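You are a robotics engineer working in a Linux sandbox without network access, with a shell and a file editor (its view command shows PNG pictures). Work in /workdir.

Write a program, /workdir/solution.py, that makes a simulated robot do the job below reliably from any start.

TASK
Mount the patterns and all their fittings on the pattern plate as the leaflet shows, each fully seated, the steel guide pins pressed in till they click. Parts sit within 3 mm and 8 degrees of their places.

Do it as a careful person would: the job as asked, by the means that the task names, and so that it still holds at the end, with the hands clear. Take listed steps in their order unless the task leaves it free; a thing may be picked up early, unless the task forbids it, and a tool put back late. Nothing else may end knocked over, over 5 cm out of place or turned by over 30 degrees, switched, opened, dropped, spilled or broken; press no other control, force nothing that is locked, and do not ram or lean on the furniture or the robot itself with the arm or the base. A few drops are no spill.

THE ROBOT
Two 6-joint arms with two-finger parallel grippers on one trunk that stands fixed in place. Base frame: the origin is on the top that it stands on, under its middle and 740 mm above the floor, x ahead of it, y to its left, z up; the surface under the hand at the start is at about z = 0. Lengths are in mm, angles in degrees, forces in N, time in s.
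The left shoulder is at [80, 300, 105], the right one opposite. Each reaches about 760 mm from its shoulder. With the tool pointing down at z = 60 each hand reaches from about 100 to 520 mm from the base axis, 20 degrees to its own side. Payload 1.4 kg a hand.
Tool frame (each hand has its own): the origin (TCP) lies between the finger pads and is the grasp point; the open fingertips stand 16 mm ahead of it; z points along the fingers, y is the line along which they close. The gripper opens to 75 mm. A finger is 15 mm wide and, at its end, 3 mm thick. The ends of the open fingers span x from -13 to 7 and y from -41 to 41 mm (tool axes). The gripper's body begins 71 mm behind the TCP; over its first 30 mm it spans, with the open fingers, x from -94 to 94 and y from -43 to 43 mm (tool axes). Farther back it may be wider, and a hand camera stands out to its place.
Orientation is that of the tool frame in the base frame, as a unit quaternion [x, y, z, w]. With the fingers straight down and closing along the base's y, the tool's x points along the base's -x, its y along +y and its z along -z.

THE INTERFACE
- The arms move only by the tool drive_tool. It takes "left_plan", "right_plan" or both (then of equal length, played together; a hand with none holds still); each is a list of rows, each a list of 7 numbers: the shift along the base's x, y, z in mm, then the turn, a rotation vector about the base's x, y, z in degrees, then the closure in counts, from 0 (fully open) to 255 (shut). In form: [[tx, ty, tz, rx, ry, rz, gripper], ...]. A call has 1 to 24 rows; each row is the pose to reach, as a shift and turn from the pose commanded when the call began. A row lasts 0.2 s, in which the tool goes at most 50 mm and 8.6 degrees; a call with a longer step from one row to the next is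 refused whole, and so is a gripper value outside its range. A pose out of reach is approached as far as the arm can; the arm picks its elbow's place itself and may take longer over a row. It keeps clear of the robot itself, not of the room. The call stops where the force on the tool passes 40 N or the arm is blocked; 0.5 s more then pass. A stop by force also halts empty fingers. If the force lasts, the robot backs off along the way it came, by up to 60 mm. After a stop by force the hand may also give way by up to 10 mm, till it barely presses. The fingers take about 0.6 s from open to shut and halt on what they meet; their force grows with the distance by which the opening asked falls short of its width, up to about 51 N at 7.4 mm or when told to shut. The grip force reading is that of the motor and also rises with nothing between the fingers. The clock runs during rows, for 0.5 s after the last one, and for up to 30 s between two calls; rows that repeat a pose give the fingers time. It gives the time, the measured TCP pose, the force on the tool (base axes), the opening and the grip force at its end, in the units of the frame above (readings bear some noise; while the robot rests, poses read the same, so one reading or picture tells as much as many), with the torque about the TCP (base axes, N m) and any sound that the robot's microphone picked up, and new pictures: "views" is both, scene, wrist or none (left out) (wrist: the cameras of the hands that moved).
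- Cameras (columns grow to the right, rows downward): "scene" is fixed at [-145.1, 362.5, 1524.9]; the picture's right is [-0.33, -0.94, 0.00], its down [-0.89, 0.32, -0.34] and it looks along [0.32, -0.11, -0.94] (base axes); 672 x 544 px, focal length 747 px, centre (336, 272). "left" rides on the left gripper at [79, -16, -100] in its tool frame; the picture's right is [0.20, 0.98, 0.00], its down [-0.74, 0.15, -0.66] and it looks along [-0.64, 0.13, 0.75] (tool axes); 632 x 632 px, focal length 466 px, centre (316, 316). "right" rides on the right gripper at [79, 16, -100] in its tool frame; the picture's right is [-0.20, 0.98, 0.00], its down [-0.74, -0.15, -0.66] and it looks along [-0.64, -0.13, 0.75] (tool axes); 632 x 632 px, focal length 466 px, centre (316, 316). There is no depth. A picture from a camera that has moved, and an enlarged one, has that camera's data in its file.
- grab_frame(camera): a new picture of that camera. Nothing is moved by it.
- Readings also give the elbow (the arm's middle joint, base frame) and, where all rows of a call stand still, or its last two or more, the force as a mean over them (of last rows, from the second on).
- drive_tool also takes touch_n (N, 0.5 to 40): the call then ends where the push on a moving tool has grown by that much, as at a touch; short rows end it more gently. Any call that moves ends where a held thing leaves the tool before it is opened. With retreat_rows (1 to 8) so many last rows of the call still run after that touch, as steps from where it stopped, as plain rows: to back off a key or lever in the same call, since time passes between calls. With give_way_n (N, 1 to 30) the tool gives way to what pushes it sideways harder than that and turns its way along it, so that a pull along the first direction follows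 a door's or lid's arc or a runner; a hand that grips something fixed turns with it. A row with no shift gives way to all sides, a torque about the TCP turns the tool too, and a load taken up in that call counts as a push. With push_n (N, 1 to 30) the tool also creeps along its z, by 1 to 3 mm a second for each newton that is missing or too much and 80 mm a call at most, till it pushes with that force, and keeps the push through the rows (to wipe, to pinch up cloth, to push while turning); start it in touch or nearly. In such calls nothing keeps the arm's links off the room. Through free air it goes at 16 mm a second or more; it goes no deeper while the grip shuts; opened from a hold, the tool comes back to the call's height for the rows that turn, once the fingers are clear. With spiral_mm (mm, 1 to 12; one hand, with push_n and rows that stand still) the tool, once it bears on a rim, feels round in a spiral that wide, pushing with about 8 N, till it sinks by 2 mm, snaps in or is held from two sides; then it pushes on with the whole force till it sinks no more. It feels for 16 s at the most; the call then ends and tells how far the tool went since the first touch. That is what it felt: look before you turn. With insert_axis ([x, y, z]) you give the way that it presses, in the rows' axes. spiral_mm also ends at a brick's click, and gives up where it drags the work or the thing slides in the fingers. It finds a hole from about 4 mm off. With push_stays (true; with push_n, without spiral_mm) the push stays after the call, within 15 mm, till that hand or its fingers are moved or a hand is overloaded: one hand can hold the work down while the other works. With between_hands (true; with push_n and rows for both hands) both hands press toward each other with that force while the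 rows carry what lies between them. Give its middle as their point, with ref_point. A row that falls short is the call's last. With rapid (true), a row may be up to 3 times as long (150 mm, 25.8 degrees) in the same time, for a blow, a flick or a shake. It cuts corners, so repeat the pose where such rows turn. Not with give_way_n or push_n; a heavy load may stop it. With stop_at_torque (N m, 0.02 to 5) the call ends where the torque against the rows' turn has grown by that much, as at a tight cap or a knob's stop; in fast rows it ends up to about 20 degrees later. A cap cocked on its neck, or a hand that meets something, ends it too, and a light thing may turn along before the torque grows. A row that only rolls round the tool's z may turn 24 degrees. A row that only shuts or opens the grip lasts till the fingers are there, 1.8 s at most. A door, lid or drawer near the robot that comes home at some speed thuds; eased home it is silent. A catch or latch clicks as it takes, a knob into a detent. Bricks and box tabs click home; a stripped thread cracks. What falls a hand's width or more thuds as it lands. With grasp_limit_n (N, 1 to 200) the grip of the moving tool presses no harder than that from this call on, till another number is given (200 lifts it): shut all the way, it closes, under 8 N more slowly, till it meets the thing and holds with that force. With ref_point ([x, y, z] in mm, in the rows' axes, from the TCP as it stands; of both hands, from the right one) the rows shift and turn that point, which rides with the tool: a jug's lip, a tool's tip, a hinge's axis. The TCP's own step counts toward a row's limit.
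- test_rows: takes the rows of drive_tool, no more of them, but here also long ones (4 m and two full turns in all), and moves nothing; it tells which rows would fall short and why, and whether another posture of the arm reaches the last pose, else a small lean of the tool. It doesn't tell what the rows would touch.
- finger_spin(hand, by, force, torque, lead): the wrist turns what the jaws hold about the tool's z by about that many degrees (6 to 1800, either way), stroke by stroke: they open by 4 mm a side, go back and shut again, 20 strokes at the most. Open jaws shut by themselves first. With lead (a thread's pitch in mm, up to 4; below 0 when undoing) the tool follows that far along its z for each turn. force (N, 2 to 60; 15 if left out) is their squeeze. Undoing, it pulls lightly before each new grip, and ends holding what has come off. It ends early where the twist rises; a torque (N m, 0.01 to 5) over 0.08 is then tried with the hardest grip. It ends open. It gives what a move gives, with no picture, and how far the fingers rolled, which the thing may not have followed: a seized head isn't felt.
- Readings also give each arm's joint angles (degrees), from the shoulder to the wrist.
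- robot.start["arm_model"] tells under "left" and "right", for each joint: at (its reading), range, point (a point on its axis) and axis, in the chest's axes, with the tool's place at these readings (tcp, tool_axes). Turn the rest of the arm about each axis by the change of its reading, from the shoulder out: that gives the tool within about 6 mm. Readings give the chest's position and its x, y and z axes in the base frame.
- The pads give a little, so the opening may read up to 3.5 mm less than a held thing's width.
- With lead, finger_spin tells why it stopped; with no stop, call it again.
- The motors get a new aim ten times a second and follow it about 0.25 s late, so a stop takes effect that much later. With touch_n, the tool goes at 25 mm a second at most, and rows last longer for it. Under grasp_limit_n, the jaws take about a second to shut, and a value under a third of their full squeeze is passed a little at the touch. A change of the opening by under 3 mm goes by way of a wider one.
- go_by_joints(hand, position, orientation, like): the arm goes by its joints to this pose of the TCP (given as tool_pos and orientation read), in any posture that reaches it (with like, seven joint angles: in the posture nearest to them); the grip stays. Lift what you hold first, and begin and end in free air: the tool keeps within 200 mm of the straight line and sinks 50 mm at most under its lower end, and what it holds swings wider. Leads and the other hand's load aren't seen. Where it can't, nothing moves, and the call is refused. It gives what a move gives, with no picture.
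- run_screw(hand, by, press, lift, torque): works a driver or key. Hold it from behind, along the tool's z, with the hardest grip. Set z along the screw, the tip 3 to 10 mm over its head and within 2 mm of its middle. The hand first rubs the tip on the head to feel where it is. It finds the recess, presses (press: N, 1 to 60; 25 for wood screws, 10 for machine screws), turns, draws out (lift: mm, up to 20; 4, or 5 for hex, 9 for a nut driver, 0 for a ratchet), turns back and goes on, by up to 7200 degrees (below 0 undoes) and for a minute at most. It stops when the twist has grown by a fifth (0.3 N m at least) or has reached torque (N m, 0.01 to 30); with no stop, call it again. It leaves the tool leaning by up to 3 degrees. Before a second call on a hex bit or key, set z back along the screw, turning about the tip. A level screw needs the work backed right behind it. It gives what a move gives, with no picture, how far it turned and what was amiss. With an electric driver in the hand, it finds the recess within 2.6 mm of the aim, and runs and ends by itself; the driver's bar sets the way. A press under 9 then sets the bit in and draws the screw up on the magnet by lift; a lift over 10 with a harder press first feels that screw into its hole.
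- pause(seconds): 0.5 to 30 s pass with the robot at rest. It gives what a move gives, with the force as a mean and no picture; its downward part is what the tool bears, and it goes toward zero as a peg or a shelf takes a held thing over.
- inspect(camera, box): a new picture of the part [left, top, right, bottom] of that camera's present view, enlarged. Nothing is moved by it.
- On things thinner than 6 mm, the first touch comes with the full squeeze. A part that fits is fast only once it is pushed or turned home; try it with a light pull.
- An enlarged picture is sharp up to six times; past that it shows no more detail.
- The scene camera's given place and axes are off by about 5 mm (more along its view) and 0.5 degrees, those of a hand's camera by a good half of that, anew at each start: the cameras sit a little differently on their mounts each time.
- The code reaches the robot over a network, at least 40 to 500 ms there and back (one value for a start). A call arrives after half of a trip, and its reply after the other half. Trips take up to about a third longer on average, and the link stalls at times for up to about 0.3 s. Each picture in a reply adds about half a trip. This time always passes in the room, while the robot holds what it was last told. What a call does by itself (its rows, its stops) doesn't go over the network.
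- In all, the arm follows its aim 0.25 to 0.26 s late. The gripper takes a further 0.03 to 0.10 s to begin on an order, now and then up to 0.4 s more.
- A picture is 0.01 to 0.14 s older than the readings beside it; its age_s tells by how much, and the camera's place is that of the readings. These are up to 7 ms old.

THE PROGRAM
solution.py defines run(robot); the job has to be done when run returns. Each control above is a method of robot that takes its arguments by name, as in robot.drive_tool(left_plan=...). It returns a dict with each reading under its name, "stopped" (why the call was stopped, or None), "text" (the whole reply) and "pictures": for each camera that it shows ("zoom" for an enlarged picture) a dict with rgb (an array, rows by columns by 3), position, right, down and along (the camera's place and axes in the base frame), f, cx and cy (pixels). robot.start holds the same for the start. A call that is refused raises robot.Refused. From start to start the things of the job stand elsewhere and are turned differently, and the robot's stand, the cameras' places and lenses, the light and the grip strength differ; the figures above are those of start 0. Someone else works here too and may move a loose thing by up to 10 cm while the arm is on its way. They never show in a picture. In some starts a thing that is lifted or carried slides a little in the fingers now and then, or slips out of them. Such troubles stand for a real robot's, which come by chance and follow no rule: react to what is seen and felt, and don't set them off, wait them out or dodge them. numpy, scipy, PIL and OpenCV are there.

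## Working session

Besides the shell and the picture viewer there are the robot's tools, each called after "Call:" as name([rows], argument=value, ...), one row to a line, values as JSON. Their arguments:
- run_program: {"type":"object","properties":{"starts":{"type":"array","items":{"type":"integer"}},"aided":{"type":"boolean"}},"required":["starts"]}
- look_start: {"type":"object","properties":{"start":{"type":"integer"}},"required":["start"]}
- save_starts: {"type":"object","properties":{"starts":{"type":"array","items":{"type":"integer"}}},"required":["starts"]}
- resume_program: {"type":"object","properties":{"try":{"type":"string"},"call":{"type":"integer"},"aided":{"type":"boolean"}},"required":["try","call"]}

Start 0 reads:
clock: 0.0
left_tool_pos: [392.3, 296.4, 113.4]
left_orientation: [0.0, 1.0, -0.003, -0.02]
left_wrist_force: [0.9, 0.2, 1.0]
left_wrist_torque: [0.01, -0.01, 0.02]
left_grip_width: 75.1
left_finger_force: 0.1
left_joint angles: [0.4, 25.6, 0.0, 76.3, 80.5, 89.6, 0.4]
left_elbow: [195.4, 296.0, 340.6]
right_tool_pos: [399.5, -296.4, 118.7]
right_orientation: [-0.001, 1.0, 0.003, -0.014]
right_wrist_force: [-0.2, 0.8, 0.2]
right_wrist_torque: [0.02, -0.02, -0.02]
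right_grip_width: 75.1
right_finger_force: 0.0
right_joint angles: [0.4, 26.6, 0.0, 73.3, 81.6, 89.7, 0.3]
right_elbow: [198.8, -300.0, 337.8]
chest position: [-0.1, 0.0, 105.0]
chest axes: [[1.0, 0.0, 0.0], [0.0, 1.0, 0.0], [0.0, 0.0, 1.0]]
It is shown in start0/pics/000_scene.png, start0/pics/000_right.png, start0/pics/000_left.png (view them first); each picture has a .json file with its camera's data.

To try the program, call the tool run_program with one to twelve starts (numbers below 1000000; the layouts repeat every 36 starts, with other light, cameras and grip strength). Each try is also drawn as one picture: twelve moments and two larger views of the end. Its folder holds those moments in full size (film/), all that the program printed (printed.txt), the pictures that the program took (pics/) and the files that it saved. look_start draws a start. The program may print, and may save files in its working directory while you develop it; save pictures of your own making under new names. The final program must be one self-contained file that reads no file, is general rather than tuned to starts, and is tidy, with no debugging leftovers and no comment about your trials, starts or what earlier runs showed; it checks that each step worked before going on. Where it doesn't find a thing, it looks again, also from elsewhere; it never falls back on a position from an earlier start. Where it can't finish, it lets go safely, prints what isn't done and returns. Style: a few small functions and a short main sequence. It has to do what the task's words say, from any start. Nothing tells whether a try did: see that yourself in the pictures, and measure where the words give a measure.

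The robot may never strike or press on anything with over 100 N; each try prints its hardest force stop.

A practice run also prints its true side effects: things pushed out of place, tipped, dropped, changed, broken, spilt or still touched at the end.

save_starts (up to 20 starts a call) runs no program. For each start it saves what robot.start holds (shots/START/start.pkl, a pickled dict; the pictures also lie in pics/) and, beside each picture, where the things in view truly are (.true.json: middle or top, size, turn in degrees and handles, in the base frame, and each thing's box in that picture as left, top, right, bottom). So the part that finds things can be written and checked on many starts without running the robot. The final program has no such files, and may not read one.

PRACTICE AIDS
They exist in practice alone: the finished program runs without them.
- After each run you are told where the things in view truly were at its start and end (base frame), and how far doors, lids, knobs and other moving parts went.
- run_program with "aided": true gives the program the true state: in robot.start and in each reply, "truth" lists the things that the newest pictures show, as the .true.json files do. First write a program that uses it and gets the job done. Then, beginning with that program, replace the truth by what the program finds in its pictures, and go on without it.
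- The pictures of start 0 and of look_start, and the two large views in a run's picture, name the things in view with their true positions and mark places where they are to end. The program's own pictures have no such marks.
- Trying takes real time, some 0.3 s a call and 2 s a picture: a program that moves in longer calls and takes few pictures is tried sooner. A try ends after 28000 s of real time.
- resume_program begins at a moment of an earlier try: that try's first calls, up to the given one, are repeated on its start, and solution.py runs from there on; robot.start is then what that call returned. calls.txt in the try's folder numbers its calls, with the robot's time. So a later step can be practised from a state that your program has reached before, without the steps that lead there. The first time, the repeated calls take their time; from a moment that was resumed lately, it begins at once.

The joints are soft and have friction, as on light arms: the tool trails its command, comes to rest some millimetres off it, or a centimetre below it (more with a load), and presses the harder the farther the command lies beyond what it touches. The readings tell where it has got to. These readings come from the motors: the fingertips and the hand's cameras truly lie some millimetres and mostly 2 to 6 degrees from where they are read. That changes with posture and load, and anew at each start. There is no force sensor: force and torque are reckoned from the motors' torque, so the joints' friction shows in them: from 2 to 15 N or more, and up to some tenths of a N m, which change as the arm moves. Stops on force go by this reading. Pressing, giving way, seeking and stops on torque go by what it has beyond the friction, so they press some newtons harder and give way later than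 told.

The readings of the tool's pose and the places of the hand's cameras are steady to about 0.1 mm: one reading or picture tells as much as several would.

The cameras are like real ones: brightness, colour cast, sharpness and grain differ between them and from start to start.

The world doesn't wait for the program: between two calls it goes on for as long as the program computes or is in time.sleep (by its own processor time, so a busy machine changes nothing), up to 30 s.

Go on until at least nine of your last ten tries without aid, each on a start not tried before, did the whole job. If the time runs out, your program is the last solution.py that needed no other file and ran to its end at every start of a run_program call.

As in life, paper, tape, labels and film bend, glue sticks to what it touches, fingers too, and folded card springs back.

```bash
cd /workdir; ls -laR . | head -50; cat start0/pics/*.json; nproc; free -g; python3 -c "import cv2, scipy, numpy; print(cv2.__version__, scipy.__version__, numpy.__version__)"; python3 --version; pip list 2>/dev/null
```

```text
.:
total 16
drwxr-xr-x  4 agent agent 4096 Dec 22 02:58 .
drwxr-xr-x 22 root  root  4096 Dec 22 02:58 ..
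drwxr-xr-x  2 agent agent 4096 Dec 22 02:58 pics
drwxr-xr-x  3 agent agent 4096 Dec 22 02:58 start0

./pics:
total 8
drwxr-xr-x 2 agent agent 4096 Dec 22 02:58 .
drwxr-xr-x 4 agent agent 4096 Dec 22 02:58 ..

./start0:
total 12
drwxr-xr-x 3 agent agent 4096 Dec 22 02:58 .
drwxr-xr-x 4 agent agent 4096 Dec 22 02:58 ..
drwxr-xr-x 2 agent agent 4096 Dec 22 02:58 pics

./start0/pics:
total 1308
drwxr-xr-x 2 agent agent   4096 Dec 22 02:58 .
drwxr-xr-x 3 agent agent   4096 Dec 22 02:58 ..
-rw-r--r-- 1 agent agent    195 Jan  1  1970 000_left.json
-rw-r--r-- 1 agent agent 433140 Jan  1  1970 000_left.png
-rw-r--r-- 1 agent agent    196 Jan  1  1970 000_right.json
-rw-r--r-- 1 agent agent 403422 Jan  1  1970 000_right.png
-rw-r--r-- 1 agent agent    197 Jan  1  1970 000_scene.json
-rw-r--r-- 1 agent agent 476329 Jan  1  1970 000_scene.png
{"position": [317.6, 280.0, 216.0], "right": [-0.2033, 0.9791, 0.0026], "down": [0.7639, 0.1569, 0.6259], "along": [0.6124, 0.1292, -0.7799], "f": 466.3, "cx": 316.0, "cy": 316.0, "age_s": 0.037}{"position": [324.1, -280.7, 221.2], "right": [0.2015, 0.9795, 0.0008], "down": [0.7557, -0.156, 0.6361], "along": [0.6232, -0.1276, -0.7716], "f": 466.3, "cx": 316.0, "cy": 316.0, "age_s": 0.038}{"position": [-145.1, 362.5, 1524.9], "right": [-0.3346, -0.9424, 0.0], "down": [-0.8879, 0.3152, -0.3351], "along": [0.3158, -0.1121, -0.9422], "f": 747.3, "cx": 336.0, "cy": 272.0, "age_s": 0.03}2
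               total        used        free      shared  buff/cache   available
Mem:               3           0           3           0           0           3
Swap:              0           0           0
4.12.0 1.16.1 2.3.5
Python 3.13.15
```

View /workdir/start0/pics/000_scene.png

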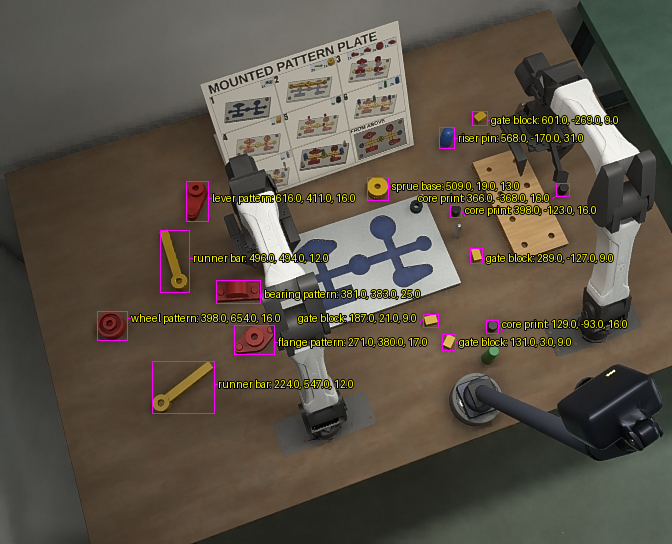

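View /workdir/start0/pics/000_right.png

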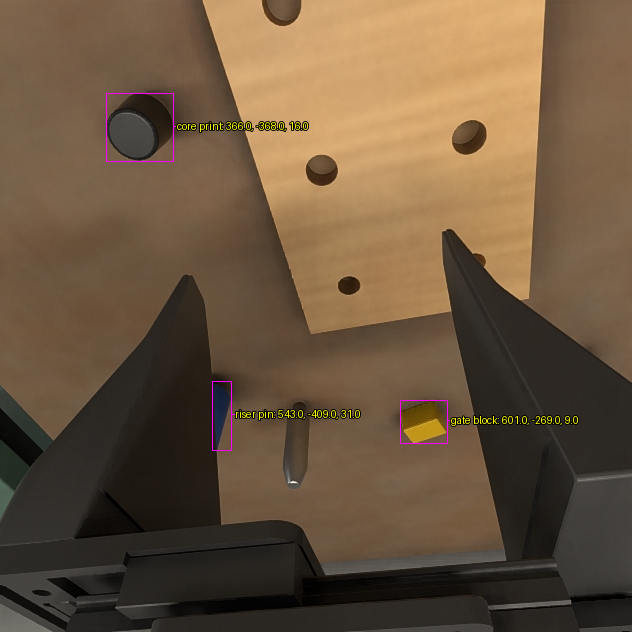

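View /workdir/start0/pics/000_left.png

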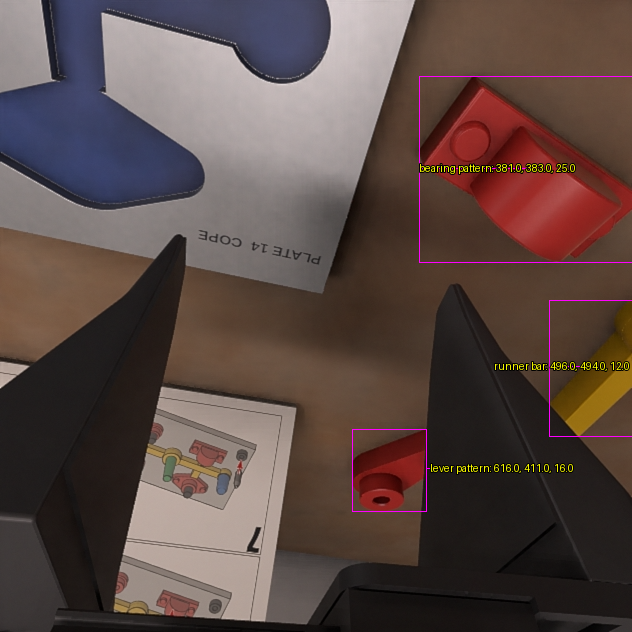

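Call:
save_starts(starts=[0,1,2,3,4,5,6,7,8,9,10,11])

```text
shots/0: start.pkl, pics/000_scene.true.json, pics/000_right.true.json, pics/000_left.true.json
shots/1: start.pkl, pics/000_scene.true.json, pics/000_right.true.json, pics/000_left.true.json
shots/2: start.pkl, pics/000_scene.true.json, pics/000_right.true.json, pics/000_left.true.json
shots/3: start.pkl, pics/000_scene.true.json, pics/000_right.true.json, pics/000_left.true.json
shots/4: start.pkl, pics/000_scene.true.json, pics/000_right.true.json, pics/000_left.true.json
shots/5: start.pkl, pics/000_scene.true.json, pics/000_right.true.json, pics/000_left.true.json
shots/6: start.pkl, pics/000_scene.true.json, pics/000_right.true.json, pics/000_left.true.json
shots/7: start.pkl, pics/000_scene.true.json, pics/000_right.true.json, pics/000_left.true.json
shots/8: start.pkl, pics/000_scene.true.json, pics/000_right.true.json, pics/000_left.true.json
shots/9: start.pkl, pics/000_scene.true.json, pics/000_right.true.json, pics/000_left.true.json
shots/10: start.pkl, pics/000_scene.true.json, pics/000_right.true.json, pics/000_left.true.json
shots/11: start.pkl, pics/000_scene.true.json, pics/000_right.true.json, pics/000_left.true.json
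```

```bash
cd /workdir; cat > solution.py <<'E'
import pickle, numpy as np
from PIL import Image
def run(robot):
    s=robot.start
    for k,v in s.items():
        if k!='pictures': print(k, repr(v)[:6000])
    print([m for m in dir(robot) if not m.startswith('_')])
    for i,b in enumerate([[195,15,420,200],[200,60,310,150],[270,40,380,130],[330,20,420,110],[210,115,320,205],[280,90,390,180],[330,80,420,170],[290,180,480,340]]):
        r=robot.inspect(camera='scene',box=b)
        if i==0: print({k:v for k,v in r.items() if k!='pictures'}); print({k:{a:(b if a!='rgb' else b.shape) for a,b in v.items()} for k,v in r['pictures'].items()})
E
```

```text
(no output)
```

Call:
run_program(starts=[0], aided=true)

```text
start 0: the program ran to its end; ended at 2 s after 8 calls; force stops 0; side effects: none; picture: runs/002_start0/film.png
truly, at the start (base frame, mm): flange pattern middle [271.0, 380.0, 17.0], turned 100.0 degrees; wheel pattern middle [398.0, 654.0, 16.0], turned 43.0 degrees; bearing pattern middle [381.0, 383.0, 25.0], turned 74.0 degrees; lever pattern middle [616.0, 411.0, 16.0], turned 152.0 degrees; sprue base middle [509.0, 19.0, 13.0], turned 135.0 degrees; runner bar middle [224.0, 547.0, 12.0], turned 110.0 degrees; runner bar middle [496.0, 494.0, 12.0], turned -180.0 degrees; gate block middle [289.0, -127.0, 9.0], turned -97.0 degrees; gate block middle [131.0, 3.0, 9.0], turned -137.0 degrees; gate block middle [601.0, -269.0, 9.0], turned -162.0 degrees; gate block middle [187.0, 21.0, 9.0], turned 173.0 degrees; core print middle [366.0, -368.0, 16.0], turned -62.0 degrees; core print middle [129.0, -93.0, 16.0], turned -13.0 degrees; core print middle [398.0, -123.0, 16.0], turned -45.0 degrees; riser pin middle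 [568.0, -170.0, 31.0], turned -110.0 degrees; riser pin middle [543.0, -409.0, 31.0], turned -20.0 degrees
truly, at the end (base frame, mm): flange pattern middle [271.0, 380.0, 17.0], turned 100.0 degrees; wheel pattern middle [398.0, 654.0, 16.0], turned 43.0 degrees; bearing pattern middle [381.0, 383.0, 25.0], turned 74.0 degrees; lever pattern middle [616.0, 411.0, 16.0], turned 152.0 degrees; sprue base middle [509.0, 19.0, 13.0], turned 135.0 degrees; runner bar middle [224.0, 547.0, 12.0], turned 110.0 degrees; runner bar middle [496.0, 494.0, 12.0], turned -180.0 degrees; gate block middle [289.0, -127.0, 9.0], turned -97.0 degrees; gate block middle [131.0, 3.0, 9.0], turned -137.0 degrees; gate block middle [601.0, -269.0, 9.0], turned -162.0 degrees; gate block middle [187.0, 21.0, 9.0], turned 173.0 degrees; core print middle [366.0, -368.0, 16.0], turned -62.0 degrees; core print middle [129.0, -93.0, 16.0], turned -13.0 degrees; core print middle [398.0, -123.0, 16.0], turned -45.0 degrees; riser pin middle [568.0, -170.0, 31.0], turned -110.0 degrees; riser pin middle [543.0, -409.0, 31.0], turned -20.0 degrees
n f, cx and cy of its own': '', 'truth': [{'name': 'flange pattern', 'centre': [271.0, 380.0, 17.0], 'size': [96.0, 52.0, 34.0], 'yaw': 100.0, 'tilt': 0, 'foot_top_z': [0.0, 34.0]}, {'name': 'wheel pattern', 'centre': [398.0, 654.0, 16.0], 'size': [56.0, 56.0, 31.0], 'yaw': 43.0, 'tilt': 0, 'foot_top_z': [0.0, 31.0]}, {'name': 'bearing pattern', 'centre': [381.0, 383.0, 25.0], 'size': [92.0, 36.0, 50.0], 'yaw': 74.0, 'tilt': 0, 'foot_top_z': [0.0, 50.0]}, {'name': 'lever pattern', 'centre': [616.0, 411.0, 16.0], 'size': [89.0, 44.0, 31.0], 'yaw': 152.0, 'tilt': 0, 'foot_top_z': [0.0, 31.0]}, {'name': 'sprue base', 'centre': [509.0, 19.0, 13.0],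 'size': [46.0, 46.0, 25.0], 'yaw': 135.0, 'tilt': 0, 'foot_top_z': [0.0, 25.0]}, {'name': 'runner bar', 'centre': [224.0, 547.0, 12.0], 'size': [141.0, 34.0, 23.0], 'yaw': 110.0, 'tilt': 0, 'foot_top_z': [0.0, 23.0]}, {'name': 'runner bar', 'centre': [496.0, 494.0, 12.0], 'size': [141.0, 34.0, 23.0], 'yaw': -180.0, 'tilt': 0, 'foot_top_z': [0.0, 23.0]}, {'name': 'gate block', 'centre': [289.0, -127.0, 9.0], 'size': [18.0, 26.0, 18.0], 'yaw': -97.0, 'tilt': 0, 'foot_top_z': [0.0, 18.0]}, {'name': 'gate block', 'centre': [131.0, 3.0, 9.0], 'size': [18.0, 26.0, 18.0], 'yaw': -137.0, 'tilt': 0, 'foot_top_z': [0.0, 18.0]}, {'name': 'gate block', 'centre': [601.0, -269.0, 9.0], 'size': [18.0, 26.0, 18.0], 'yaw': -162.0, 'tilt': 0, 'foot_top_z': [0.0, 18.0]}, {'name': 'gate block', 'centre': [187.0, 21.0, 9.0], 'size': [18.0, 26.0, 18.0], 'yaw': 173.0, 'tilt': 0, 'foot_top_z': [0.0, 18.0]}, {'name': 'core print', 'centre': [366.0, -368.0, 16.0], 'size': [23.0, 23.0, 31.0], 'yaw': -62.0, 'tilt': 0, 'foot_top_z': [0.0, 31.0]}, {'name': 'core print', 'centre': [129.0, -93.0, 16.0], 'size': [23.0, 23.0, 31.0], 'yaw': -13.0, 'tilt': 0, 'foot_top_z': [0.0, 31.0]}, {'name': 'core print', 'centre': [398.0, -123.0, 16.0], 'size': [23.0, 23.0, 31.0], 'yaw': -45.0, 'tilt': 0, 'foot_top_z': [0.0, 31.0]}, {'name': 'riser pin', 'centre': [568.0, -170.0, 31.0], 'size': [30.0, 30.0, 62.0], 'yaw': -110.0, 'tilt': 0, 'foot_top_z': [0.0, 62.0]}, {'name': 'riser pin', 'centre': [543.0, -409.0, 31.0], 'size': [30.0, 30.0, 62.0], 'yaw': -20.0, 'tilt': 0, 'foot_top_z': [0.0, 62.0]}]}
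{'zoom': {'position': array([-145.1,  362.5, 1524.9]), 'right': array([-0.3346, -0.9424,  0.    ]), 'down': array([-0.8879,  0.3152, -0.3351]), 'along': array([ 0.3158, -0.1121, -0.9422]), 'f': 2197.5, 'cx': 419.8, 'cy': 755.7, 'age_s': 0.05, 'rgb': (544, 672, 3)}}
```

```bash
cd /workdir; ls -R runs; head -c 9000 runs/002_start0/printed.txt; cat runs/002_start0/calls.txt; cat shots/0/pics/000_scene.true.json | head -c 1500
```

```text
runs:
002_start0

runs/002_start0:
calls.txt
film
film.png
pics
printed.txt
solution.py

runs/002_start0/film:
00_0s.png
01_0s.png
02_0s.png
03_0s.png
04_0s.png
05_0s.png
06_2s.png
07_2s.png
08_2s.png
09_2s.png
10_2s.png
11_2s.png

runs/002_start0/pics:
000_left.json
000_left.png
000_right.json
000_right.png
000_scene.json
000_scene.png
001_zoom.json
001_zoom.png
002_zoom.json
002_zoom.png
003_zoom.json
003_zoom.png
004_zoom.json
004_zoom.png
005_zoom.json
005_zoom.png
006_zoom.json
006_zoom.png
007_zoom.json
007_zoom.png
008_zoom.json
008_zoom.png
stopped None
text 'clock: 0.0\nleft_tool_pos: [392.3, 296.4, 113.4]\nleft_orientation: [0.0, 1.0, -0.003, -0.02]\nleft_wrist_force: [0.9, 0.2, 1.0]\nleft_wrist_torque: [0.01, -0.01, 0.02]\nleft_grip_width: 75.1\nleft_finger_force: 0.1\nleft_joint angles: [0.4, 25.6, 0.0, 76.3, 80.5, 89.6, 0.4]\nleft_elbow: [195.4, 296.0, 340.6]\nright_tool_pos: [399.5, -296.4, 118.7]\nright_orientation: [-0.001, 1.0, 0.003, -0.014]\nright_wrist_force: [-0.2, 0.8, 0.2]\nright_wrist_torque: [0.02, -0.02, -0.02]\nright_grip_width: 75.1\nright_finger_force: 0.0\nright_joint angles: [0.4, 26.6, 0.0, 73.3, 81.6, 89.7, 0.3]\nright_elbow: [198.8, -300.0, 337.8]\nchest position: [-0.1, 0.0, 105.0]\nchest axes: [[1.0, 0.0, 0.0], [0.0, 1.0, 0.0], [0.0, 0.0, 1.0]]'
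clock 0.0
left_tool_pos [392.3, 296.4, 113.4]
left_orientation [0.0, 1.0, -0.003, -0.02]
left_wrist_force [0.9, 0.2, 1.0]
left_wrist_torque [0.01, -0.01, 0.02]
left_grip_width 75.1
left_finger_force 0.1
left_joint angles [0.4, 25.6, 0.0, 76.3, 80.5, 89.6, 0.4]
left_elbow [195.4, 296.0, 340.6]
right_tool_pos [399.5, -296.4, 118.7]
right_orientation [-0.001, 1.0, 0.003, -0.014]
right_wrist_force [-0.2, 0.8, 0.2]
right_wrist_torque [0.02, -0.02, -0.02]
right_grip_width 75.1
right_finger_force 0.0
right_joint angles [0.4, 26.6, 0.0, 73.3, 81.6, 89.7, 0.3]
right_elbow [198.8, -300.0, 337.8]
chest position [-0.1, 0.0, 105.0]
chest axes [[1.0, 0.0, 0.0], [0.0, 1.0, 0.0], [0.0, 0.0, 1.0]]
truth [{'name': 'flange pattern', 'centre': [271.0, 380.0, 17.0], 'size': [96.0, 52.0, 34.0], 'yaw': 100.0, 'tilt': 0, 'foot_top_z': [0.0, 34.0]}, {'name': 'wheel pattern', 'centre': [398.0, 654.0, 16.0], 'size': [56.0, 56.0, 31.0], 'yaw': 43.0, 'tilt': 0, 'foot_top_z': [0.0, 31.0]}, {'name': 'bearing pattern', 'centre': [381.0, 383.0, 25.0], 'size': [92.0, 36.0, 50.0], 'yaw': 74.0, 'tilt': 0, 'foot_top_z': [0.0, 50.0]}, {'name': 'lever pattern', 'centre': [616.0, 411.0, 16.0], 'size': [89.0, 44.0, 31.0], 'yaw': 152.0, 'tilt': 0, 'foot_top_z': [0.0, 31.0]}, {'name': 'sprue base', 'centre': [509.0, 19.0, 13.0], 'size': [46.0, 46.0, 25.0], 'yaw': 135.0, 'tilt': 0, 'foot_top_z': [0.0, 25.0]}, {'name': 'runner bar', 'centre': [224.0, 547.0, 12.0], 'size': [141.0, 34.0, 23.0], 'yaw': 110.0, 'tilt': 0, 'foot_top_z': [0.0, 23.0]}, {'name': 'runner bar', 'centre': [496.0, 494.0, 12.0], 'size': [141.0, 34.0, 23.0], 'yaw': -180.0, 'tilt': 0, 'foot_top_z': [0.0, 23.0]}, {'name': 'gate block', 'centre': [289.0, -127.0, 9.0], 'size': [18.0, 26.0, 18.0], 'yaw': -97.0, 'tilt': 0, 'foot_top_z': [0.0, 18.0]}, {'name':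 'gate block', 'centre': [131.0, 3.0, 9.0], 'size': [18.0, 26.0, 18.0], 'yaw': -137.0, 'tilt': 0, 'foot_top_z': [0.0, 18.0]}, {'name': 'gate block', 'centre': [601.0, -269.0, 9.0], 'size': [18.0, 26.0, 18.0], 'yaw': -162.0, 'tilt': 0, 'foot_top_z': [0.0, 18.0]}, {'name': 'gate block', 'centre': [187.0, 21.0, 9.0], 'size': [18.0, 26.0, 18.0], 'yaw': 173.0, 'tilt': 0, 'foot_top_z': [0.0, 18.0]}, {'name': 'core print', 'centre': [366.0, -368.0, 16.0], 'size': [23.0, 23.0, 31.0], 'yaw': -62.0, 'tilt': 0, 'foot_top_z': [0.0, 31.0]}, {'name': 'core print', 'centre': [129.0, -93.0, 16.0], 'size': [23.0, 23.0, 31.0], 'yaw': -13.0, 'tilt': 0, 'foot_top_z': [0.0, 31.0]}, {'name': 'core print', 'centre': [398.0, -123.0, 16.0], 'size': [23.0, 23.0, 31.0], 'yaw': -45.0, 'tilt': 0, 'foot_top_z': [0.0, 31.0]}, {'name': 'riser pin', 'centre': [568.0, -170.0, 31.0], 'size': [30.0, 30.0, 62.0], 'yaw': -110.0, 'tilt': 0, 'foot_top_z': [0.0, 62.0]}, {'name': 'riser pin', 'centre': [543.0, -409.0, 31.0], 'size': [30.0, 30.0, 62.0], 'yaw': -20.0, 'tilt': 0, 'foot_top_z': [0.0, 62.0]}]
arm_model {'left': {'at': [0.36, 25.56, 0.0, 76.29, 80.5, 89.64, 0.4], 'range': [[-148.0, 173.0], [-88.0, 118.0], [0.0, 0.0], [2.0, 175.0], [-88.0, 88.0], [2.0, 178.0], [-118.0, 118.0]], 'point': [[60.0, 300.0, -40.9], [80.0, 299.9, 0.0], [80.0, 299.9, 0.0], [193.9, 299.1, 238.2], [446.0, 297.6, 246.7], [482.4, 297.4, 171.1], [441.5, 297.4, 137.4]], 'axis': [[0.0, 0.0, -1.0], [0.0062, 1.0, 0.0], [0.0, 0.0, 0.0], [0.0062, 1.0, 0.0], [0.0062, 1.0, 0.0], [0.9991, -0.0062, -0.0409], [0.0409, 0.006, 0.9991]], 'slides': [False, False, False, False, False, False, False], 'tcp': [392.2, 296.6, 8.4], 'tool_axes': [[-0.9992, -0.0007, 0.0409], [-0.001, 1.0, -0.006], [-0.0409, -0.006, -0.9991]]}, 'right': {'at': [0.38, 26.61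, 0.0, 73.34, 81.6, 89.67, 0.29], 'range': [[-148.0, 173.0], [-88.0, 118.0], [0.0, 0.0], [2.0, 175.0], [-88.0, 88.0], [2.0, 178.0], [-118.0, 118.0]], 'point': [[60.0, -300.0, -40.9], [80.0, -299.8, 0.0], [80.0, -299.8, 0.0], [198.2, -299.1, 236.1], [449.9, -297.4, 252.8], [487.4, -297.1, 177.8], [447.0, -297.2, 143.6]], 'axis': [[0.0, 0.0, 1.0], [-0.0067, 1.0, 0.0], [0.0, 0.0, 0.0], [-0.0067, 1.0, 0.0], [-0.0067, 1.0, 0.0], [-0.9996, -0.0067, 0.0271], [-0.0271, 0.0056, -0.9996]], 'slides': [False, False, False, False, False, False, False], 'tcp': [399.4, -296.5, 13.8], 'tool_axes': [[-0.9996, -0.0017, 0.0271], [-0.0015, 1.0, 0.0057], [-0.0271, 0.0056, -0.9996]]}}
['Refused', 'start']
{'stopped': None, 'text': '2.94 times; it has an f, cx and cy of its own', '2.94 times; it has an f, cx and cy of its own': '', 'truth': [{'name': 'flange pattern', 'centre': [271.0, 380.0, 17.0], 'size': [96.0, 52.0, 34.0], 'yaw': 100.0, 'tilt': 0, 'foot_top_z': [0.0, 34.0]}, {'name': 'wheel pattern', 'centre': [398.0, 654.0, 16.0], 'size': [56.0, 56.0, 31.0], 'yaw': 43.0, 'tilt': 0, 'foot_top_z': [0.0, 31.0]}, {'name': 'bearing pattern', 'centre': [381.0, 383.0, 25.0], 'size': [92.0, 36.0, 50.0], 'yaw': 74.0, 'tilt': 0, 'foot_top_z': [0.0, 50.0]}, {'name': 'lever pattern', 'centre': [616.0, 411.0, 16.0], 'size': [89.0, 44.0, 31.0], 'yaw': 152.0, 'tilt': 0, 'foot_top_z': [0.0, 31.0]}, {'name': 'sprue base', 'centre': [509.0, 19.0, 13.0], 'size': [46.0, 46.0, 25.0], 'yaw': 135.0, 'tilt': 0, 'foot_top_z': [0.0, 25.0]}, {'name': 'runner bar', 'centre': [224.0, 547.0, 12.0], 'size': [141.0, 34.0, 23.0], 'yaw': 110.0, 'tilt': 0, 'foot_top_z': [0.0, 23.0]}, {'name': 'runner bar', 'centre': [496.0, 494.0, 12.0], 'size': [141.0, 34.0, 23.0], 'yaw': -180.0, 'tilt': 0, 'foot_top_z': [0.0, 23.0]}, {'name':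 'gate block', 'centre': [289.0, -127.0, 9.0], 'size': [18.0, 26.0, 18.0], 'yaw': -97.0, 'tilt': 0, 'foot_top_z': [0.0, 18.0]}, {'name': 'gate block', 'centre': [131.0, 3.0, 9.0], 'size': [18.0, 26.0, 18.0], 'yaw': -137.0, 'tilt': 0, 'foot_top_z': [0.0, 18.0]}, {'name': 'gate block', 'centre': [601.0, -269.0, 9.0], 'size': [18.0, 26.0, 18.0], 'yaw': -162.0, 'tilt': 0, 'foot_top_z': [0.0, 18.0]}, {'name': 'gate block', 'centre': [187.0, 21.0, 9.0], 'size': [18.0, 26.0, 18.0], 'yaw': 173.0, 'tilt': 0, 'foot_top_z': [0.0, 18.0]}, {'name': 'core print', 'centre': [366.0, -368.0, 16.0], 'size': [23.0, 23.0, 31.0], 'yaw': -62.0, 'tilt': 0, 'foot_top_z': [0.0, 31.0]}, {'name': 'core print', 'centre': [129.0, -93.0, 16.0], 'size': [23.0, 23.0, 31.0], 'yaw': -13.0, 'tilt': 0, 'foot_top_z': [0.0, 31.0]}, {'name': 'core print', 'centre': [398.0, -123.0, 16.0], 'size': [23.0, 23.0, 31.0], 'yaw': -45.0, 'tilt': 0, 'foot_top_z': [0.0, 31.0]}, {'name': 'riser pin', 'centre': [568.0, -170.0, 31.0], 'size': [30.0, 30.0, 62.0], 'yaw': -110.0, 'tilt': 0, 'foot_top_z': [0.0, 62.0]}, {'name': 'riser pin', 'centre': [543.0, -409.0, 31.0], 'size': [30.0, 30.0, 62.0], 'yaw': -20.0, 'tilt': 0, 'foot_top_z': [0.0, 62.0]}]}
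{'zoom': {'position': array([-145.1,  362.5, 1524.9]), 'right': array([-0.3346, -0.9424,  0.    ]), 'down': array([-0.8879,  0.3152, -0.3351]), 'along': array([ 0.3158, -0.1121, -0.9422]), 'f': 2197.5, 'cx': 419.8, 'cy': 755.7, 'age_s': 0.05, 'rgb': (544, 672, 3)}}
1 0.1 s inspect
2 0.4 s inspect
3 0.7 s inspect
4 1.0 s inspect
5 1.3 s inspect
6 1.5 s inspect
7 1.8 s inspect
8 2.1 s inspect
{"time_s": 0.0, "things": [{"name": "flange pattern", "centre": [271.0, 380.0, 17.0], "size": [96.0, 52.0, 34.0], "yaw": 100.0, "tilt": 0, "foot_top_z": [0.0, 34.0], "box": [234, 325, 274, 354]}, {"name": "wheel pattern", "centre": [398.0, 654.0, 16.0], "size": [56.0, 56.0, 31.0], "yaw": 43.0, "tilt": 0, "foot_top_z": [0.0, 31.0], "box": [97, 311, 127, 340]}, {"name": "bearing pattern", "centre": [381.0, 383.0, 25.0], "size": [92.0, 36.0, 50.0], "yaw": 74.0, "tilt": 0, "foot_top_z": [0.0, 50.0], "box": [216, 280, 260, 303]}, {"name": "lever pattern", "centre": [616.0, 411.0, 16.0], "size": [89.0, 44.0, 31.0], "yaw": 152.0, "tilt": 0, "foot_top_z": [0.0, 31.0], "box": [186, 181, 208, 221]}, {"name": "sprue base", "centre": [509.0, 19.0, 13.0], "size": [46.0, 46.0, 25.0], "yaw": 135.0, "tilt": 0, "foot_top_z": [0.0, 25.0], "box": [367, 177, 388, 200]}, {"name": "runner bar", "centre": [224.0, 547.0, 12.0], "size": [141.0, 34.0, 23.0], "yaw": 110.0, "tilt": 0, "foot_top_z": [0.0, 23.0], "box": [152, 361, 214, 413]}, {"name": "runner bar", "centre": [496.0, 494.0, 12.0], "size": [141.0, 34.0, 23.0], "yaw": -180.0, "tilt": 0, "foot_top_z": [0.0, 23.0], "box": [160, 230, 189, 292]}, {"name": "gate block", "centre": [289.0, -127.0, 9.0], "size": [18.0, 26.0, 18.0], "yaw": -97.0, "tilt": 0, "foot_top_z": [0.0, 18.0], "box": [470, 248, 482, 263]}, {"name": "gate block", "centre": [131.0, 3.0,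 9.0], "size": [18.0, 26.0, 18.0], "yaw": -137.0, "tilt": 0, "foot_top_z": [0.0, 18.0], "box":
```

View /workdir/runs/002_start0/pics/001_zoom.png

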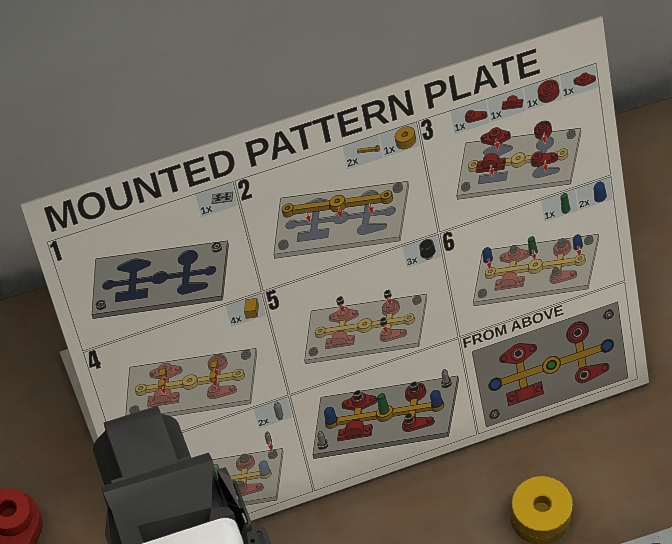

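View /workdir/runs/002_start0/pics/003_zoom.png

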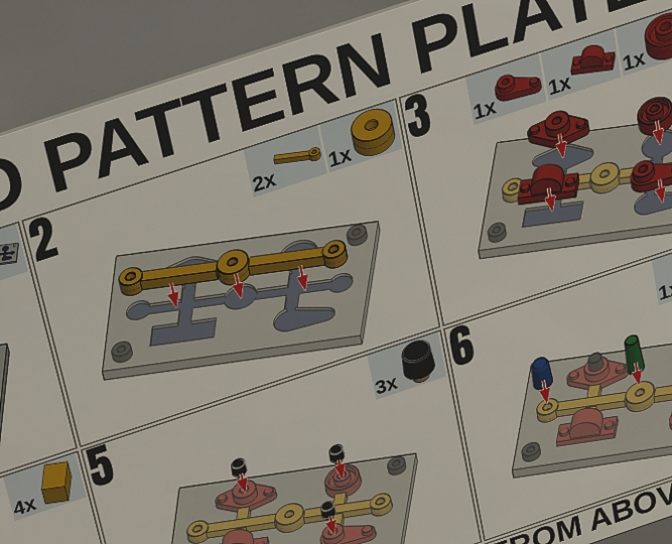

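View /workdir/runs/002_start0/pics/007_zoom.png

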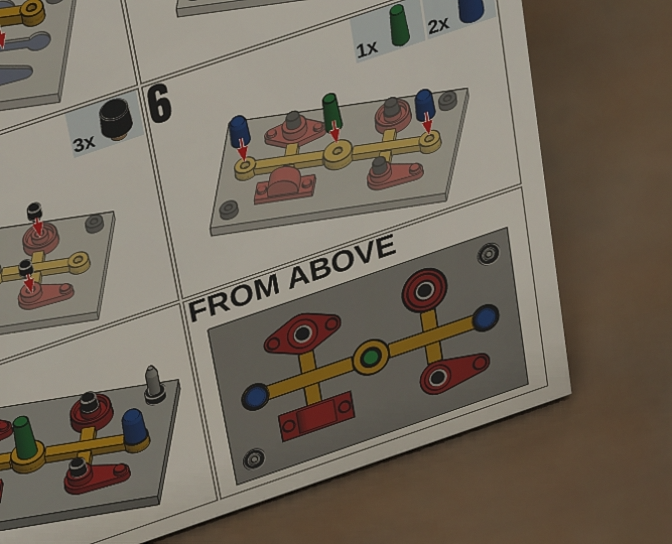

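View /workdir/runs/002_start0/pics/008_zoom.png

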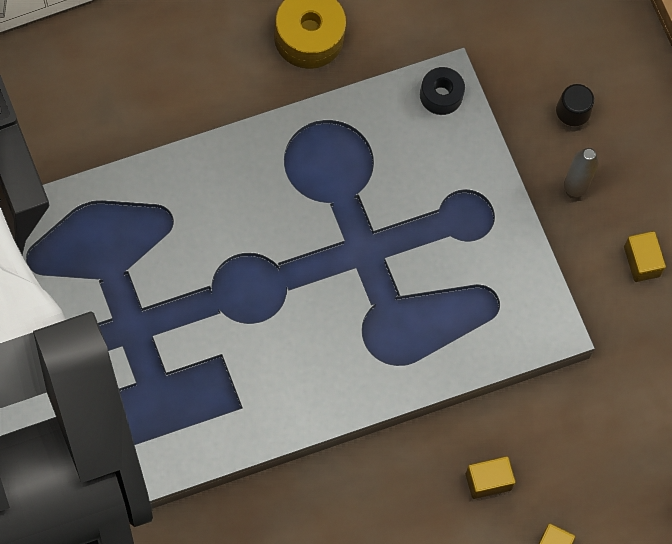

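View /workdir/runs/002_start0/film.png

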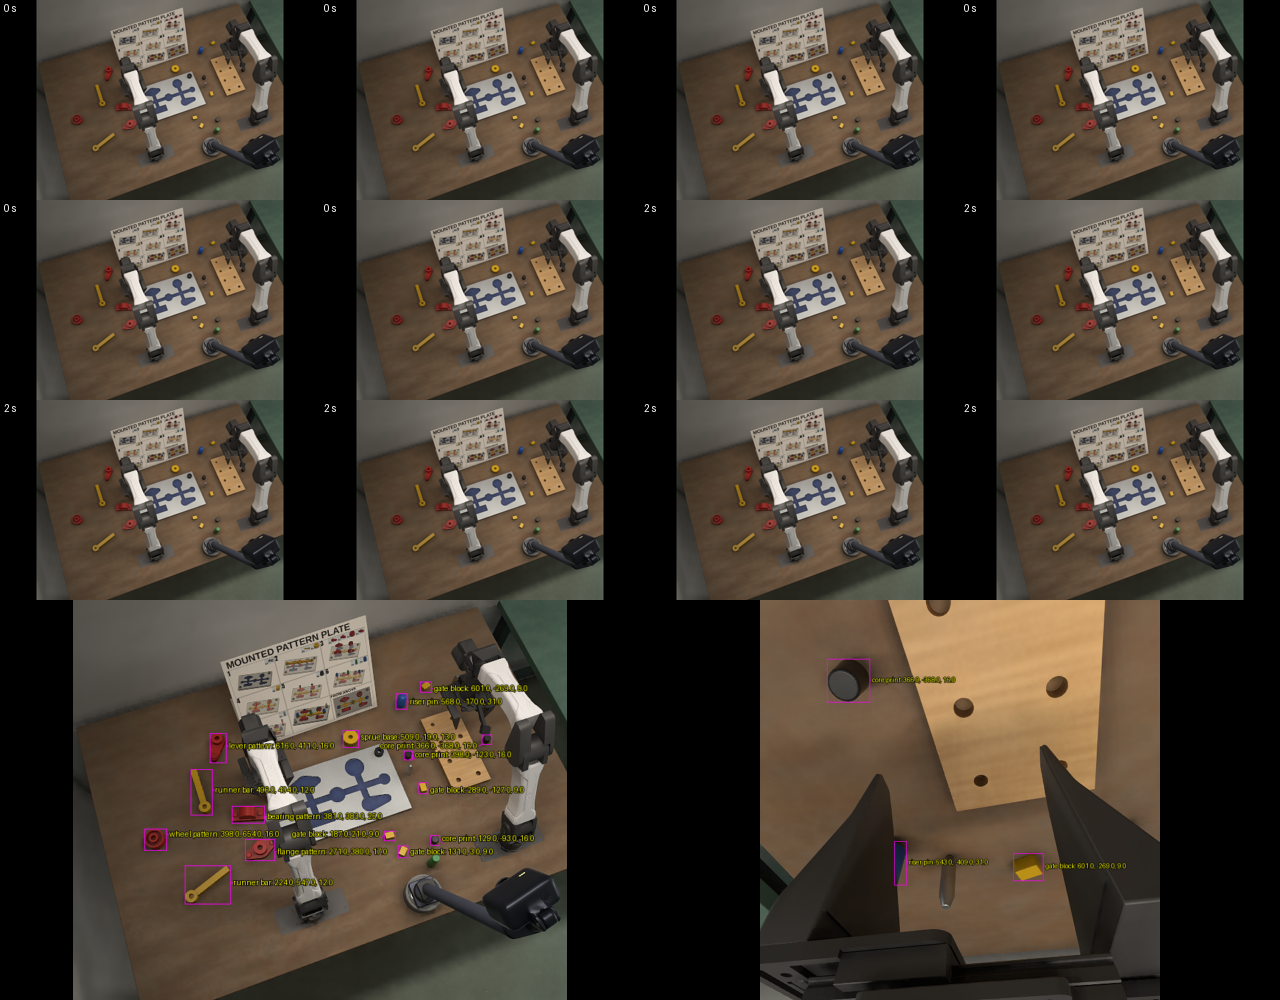

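```bash
cd /workdir; cat > mont.py <<'E'
import sys
from PIL import Image
def mont(files,out,cols=2,scale=1.0):
    ims=[Image.open(f).convert('RGB') for f in files]
    ims=[i.resize((int(i.width*scale),int(i.height*scale)),Image.LANCZOS) for i in ims]
    w=max(i.width for i in ims);h=max(i.height for i in ims)
    rows=(len(ims)+cols-1)//cols
    M=Image.new('RGB',(w*cols,h*rows))
    for k,i in enumerate(ims): M.paste(i,((k%cols)*w,(k//cols)*h))
    M.save(out)
if __name__=='__main__':
    mont(sys.argv[4:],sys.argv[1],int(sys.argv[2]),float(sys.argv[3]))
E
mkdir -p v; python3 mont.py v/a.png 2 1 shots/{1,2,3,4}/pics/000_scene.png; python3 mont.py v/b.png 2 1 shots/{5,6,7,8}/pics/000_scene.png; for i in 0 1 2 3 4 5 6 7 8 9 10 11; do cat shots/$i/pics/000_scene.json; echo; done
```

```text
{"position": [-145.1, 362.5, 1524.9], "right": [-0.3346, -0.9424, 0.0], "down": [-0.8879, 0.3152, -0.3351], "along": [0.3158, -0.1121, -0.9422], "f": 747.3, "cx": 336.0, "cy": 272.0, "age_s": 0.03}
{"position": [-451.8, -1107.0, 1540.8], "right": [0.7697, -0.6385, 0.0], "down": [-0.4978, -0.6001, -0.6262], "along": [0.3998, 0.482, -0.7797], "f": 747.3, "cx": 336.0, "cy": 272.0, "age_s": 0.02}
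{"position": [-78.0, -442.1, 989.9], "right": [0.824, -0.5666, 0.0], "down": [-0.5016, -0.7295, -0.4651], "along": [0.2635, 0.3832, -0.8853], "f": 515.3, "cx": 336.0, "cy": 272.0, "age_s": 0.081}
{"position": [-350.4, -474.7, 608.8], "right": [0.7338, -0.6794, 0.0], "down": [-0.3544, -0.3828, -0.8532], "along": [0.5796, 0.626, -0.5217], "f": 499.8, "cx": 336.0, "cy": 272.0, "age_s": 0.082}
{"position": [-295.1, 875.9, 1373.0], "right": [-0.7436, -0.6686, 0.0], "down": [-0.5411, 0.6019, -0.5873], "along": [0.3927, -0.4368, -0.8093], "f": 669.1, "cx": 336.0, "cy": 272.0, "age_s": 0.1}
{"position": [-202.7, -369.5, 1298.3], "right": [0.6646, -0.7472, 0.0], "down": [-0.6421, -0.5712, -0.5113], "along": [0.3821, 0.3398, -0.8594], "f": 747.3, "cx": 336.0, "cy": 272.0, "age_s": 0.109}
{"position": [-205.9, -1274.1, 1463.8], "right": [0.9125, -0.4091, 0.0], "down": [-0.3109, -0.6934, -0.65], "along": [0.2659, 0.5931, -0.7599], "f": 747.3, "cx": 336.0, "cy": 272.0, "age_s": 0.065}
{"position": [-223.0, -693.1, 1150.0], "right": [0.8588, -0.5124, 0.0], "down": [-0.3688, -0.6181, -0.6942], "along": [0.3557, 0.5961, -0.7198], "f": 747.3, "cx": 336.0, "cy": 272.0, "age_s": 0.071}
{"position": [-277.3, 697.8, 1284.7], "right": [-0.6907, -0.7231, 0.0], "down": [-0.5743, 0.5486, -0.6076], "along": [0.4394, -0.4197, -0.7942], "f": 738.2, "cx": 336.0, "cy": 272.0, "age_s": 0.037}
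{"position": [-300.4, -494.9, 1304.4], "right": [0.5951, -0.8036, 0.0], "down": [-0.6707, -0.4967, -0.5508], "along": [0.4426, 0.3278, -0.8346], "f": 747.3, "cx": 336.0, "cy": 272.0, "age_s": 0.103}
{"position": [-269.9, 54.0, 1545.6], "right": [0.2187, -0.9758, 0.0], "down": [-0.9006, -0.2019, -0.385], "along": [0.3757, 0.0842, -0.9229], "f": 747.3, "cx": 336.0, "cy": 272.0, "age_s": 0.055}
{"position": [-340.8, 586.8, 935.4], "right": [-0.4702, -0.8825, 0.0], "down": [-0.6417, 0.3419, -0.6865], "along": [0.6058, -0.3228, -0.7271], "f": 642.2, "cx": 336.0, "cy": 272.0, "age_s": 0.049}
```

View /workdir/v/a.png

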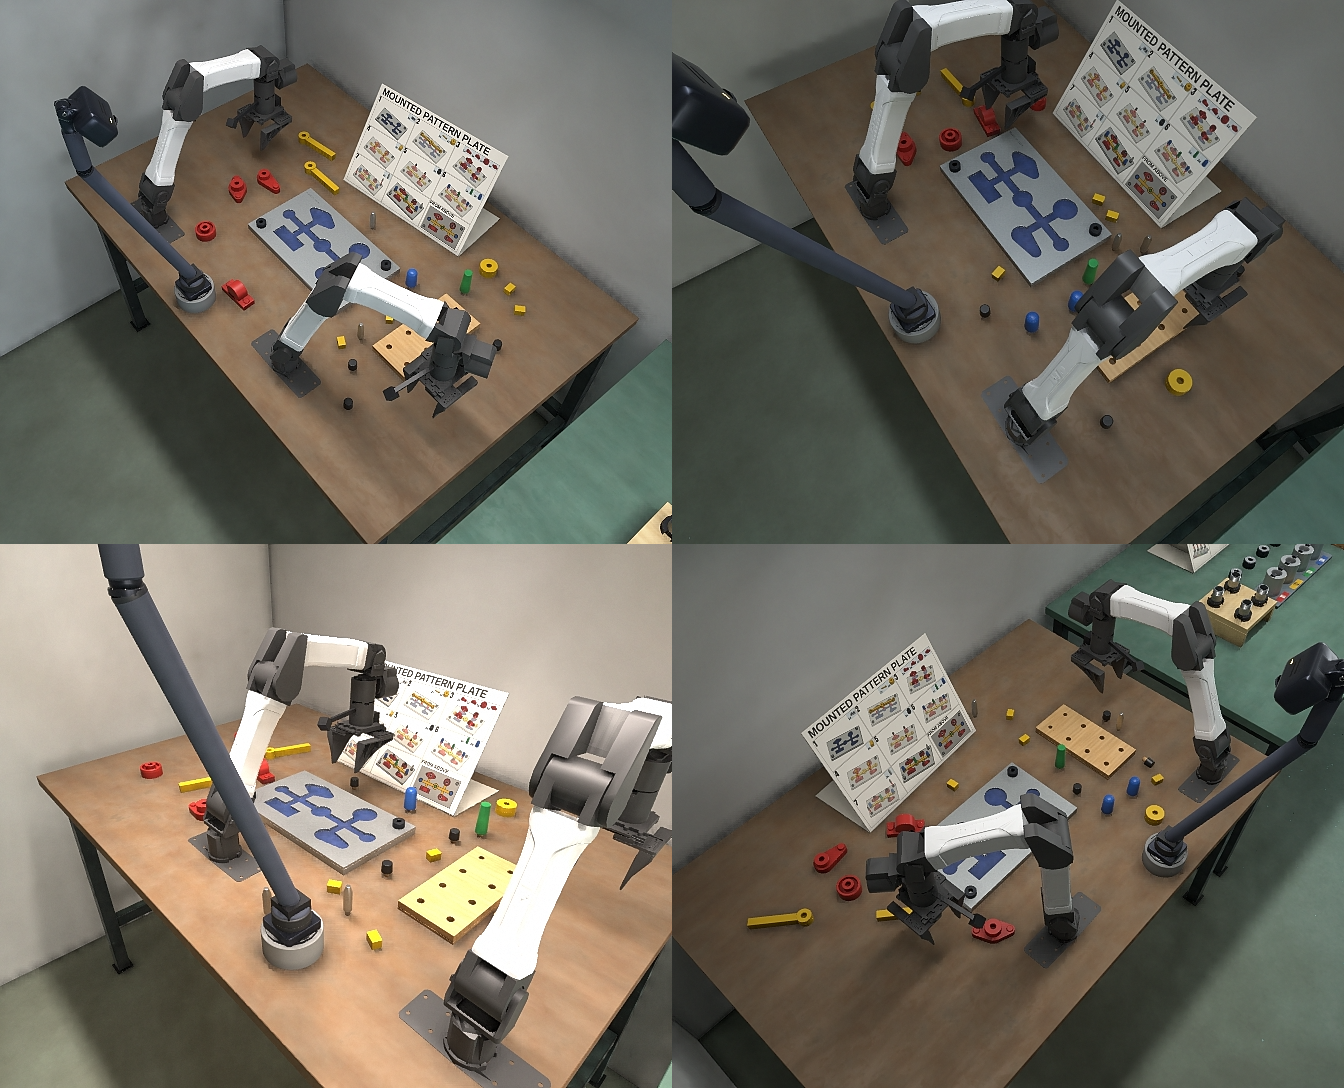

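View /workdir/v/b.png

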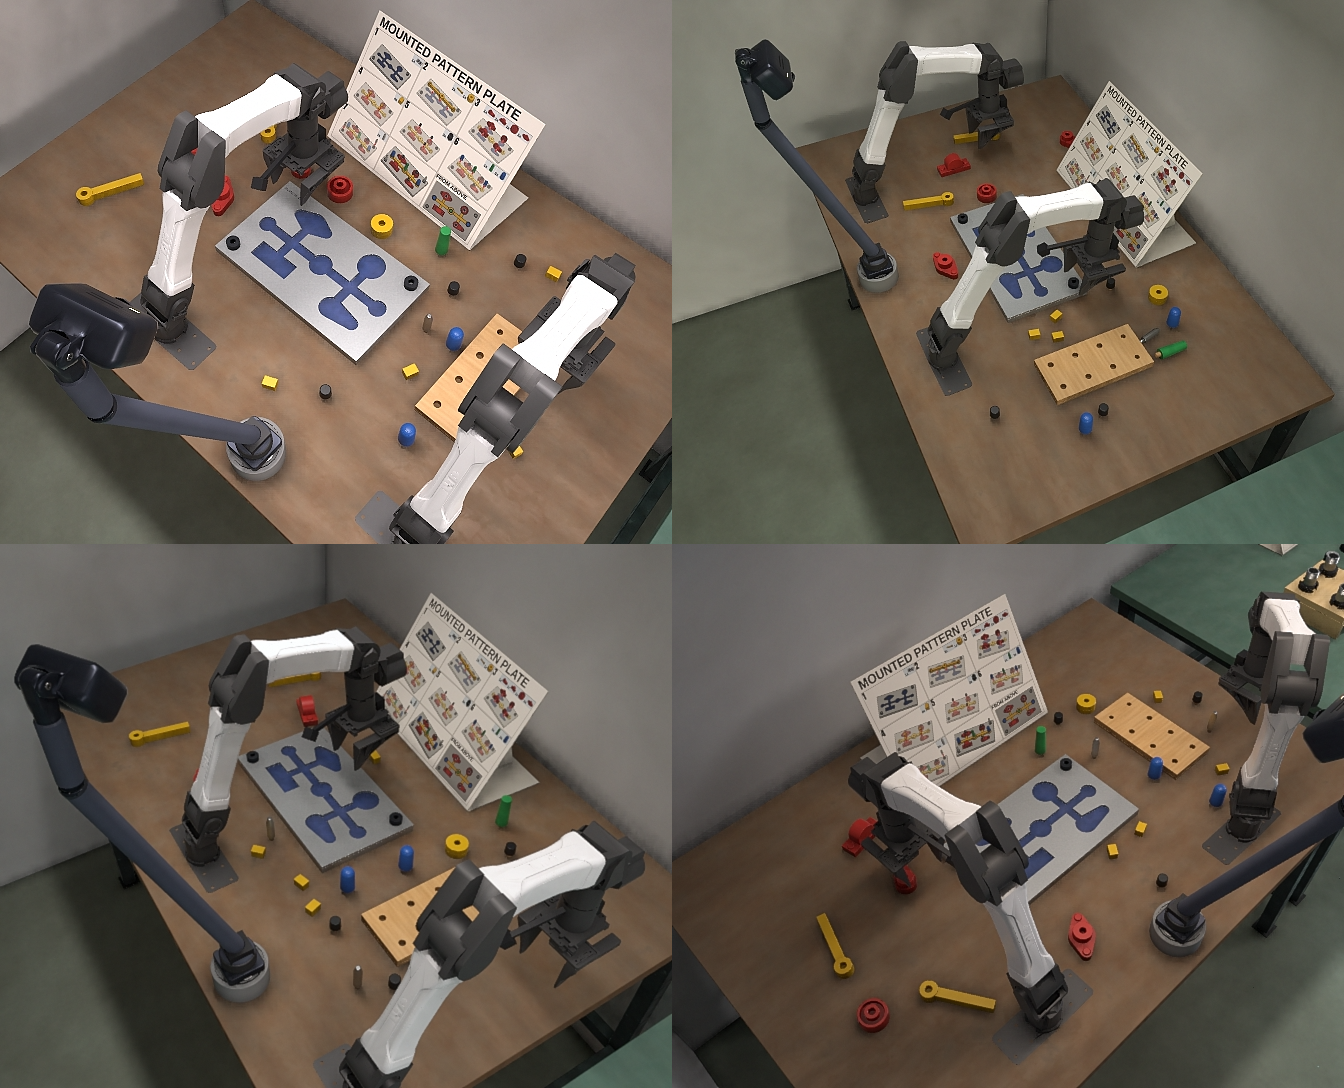

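Call:
save_starts(starts=[12,13,14,15,16,17,18,19,20,21,22,23])

```text
shots/12: start.pkl, pics/000_scene.true.json, pics/000_right.true.json, pics/000_left.true.json
shots/13: start.pkl, pics/000_scene.true.json, pics/000_right.true.json, pics/000_left.true.json
shots/14: start.pkl, pics/000_scene.true.json, pics/000_right.true.json, pics/000_left.true.json
shots/15: start.pkl, pics/000_scene.true.json, pics/000_right.true.json, pics/000_left.true.json
shots/16: start.pkl, pics/000_scene.true.json, pics/000_right.true.json, pics/000_left.true.json
shots/17: start.pkl, pics/000_scene.true.json, pics/000_right.true.json, pics/000_left.true.json
shots/18: start.pkl, pics/000_scene.true.json, pics/000_right.true.json, pics/000_left.true.json
shots/19: start.pkl, pics/000_scene.true.json, pics/000_right.true.json, pics/000_left.true.json
shots/20: start.pkl, pics/000_scene.true.json, pics/000_right.true.json, pics/000_left.true.json
shots/21: start.pkl, pics/000_scene.true.json, pics/000_right.true.json, pics/000_left.true.json
shots/22: start.pkl, pics/000_scene.true.json, pics/000_right.true.json, pics/000_left.true.json
shots/23: start.pkl, pics/000_scene.true.json, pics/000_right.true.json, pics/000_left.true.json
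```

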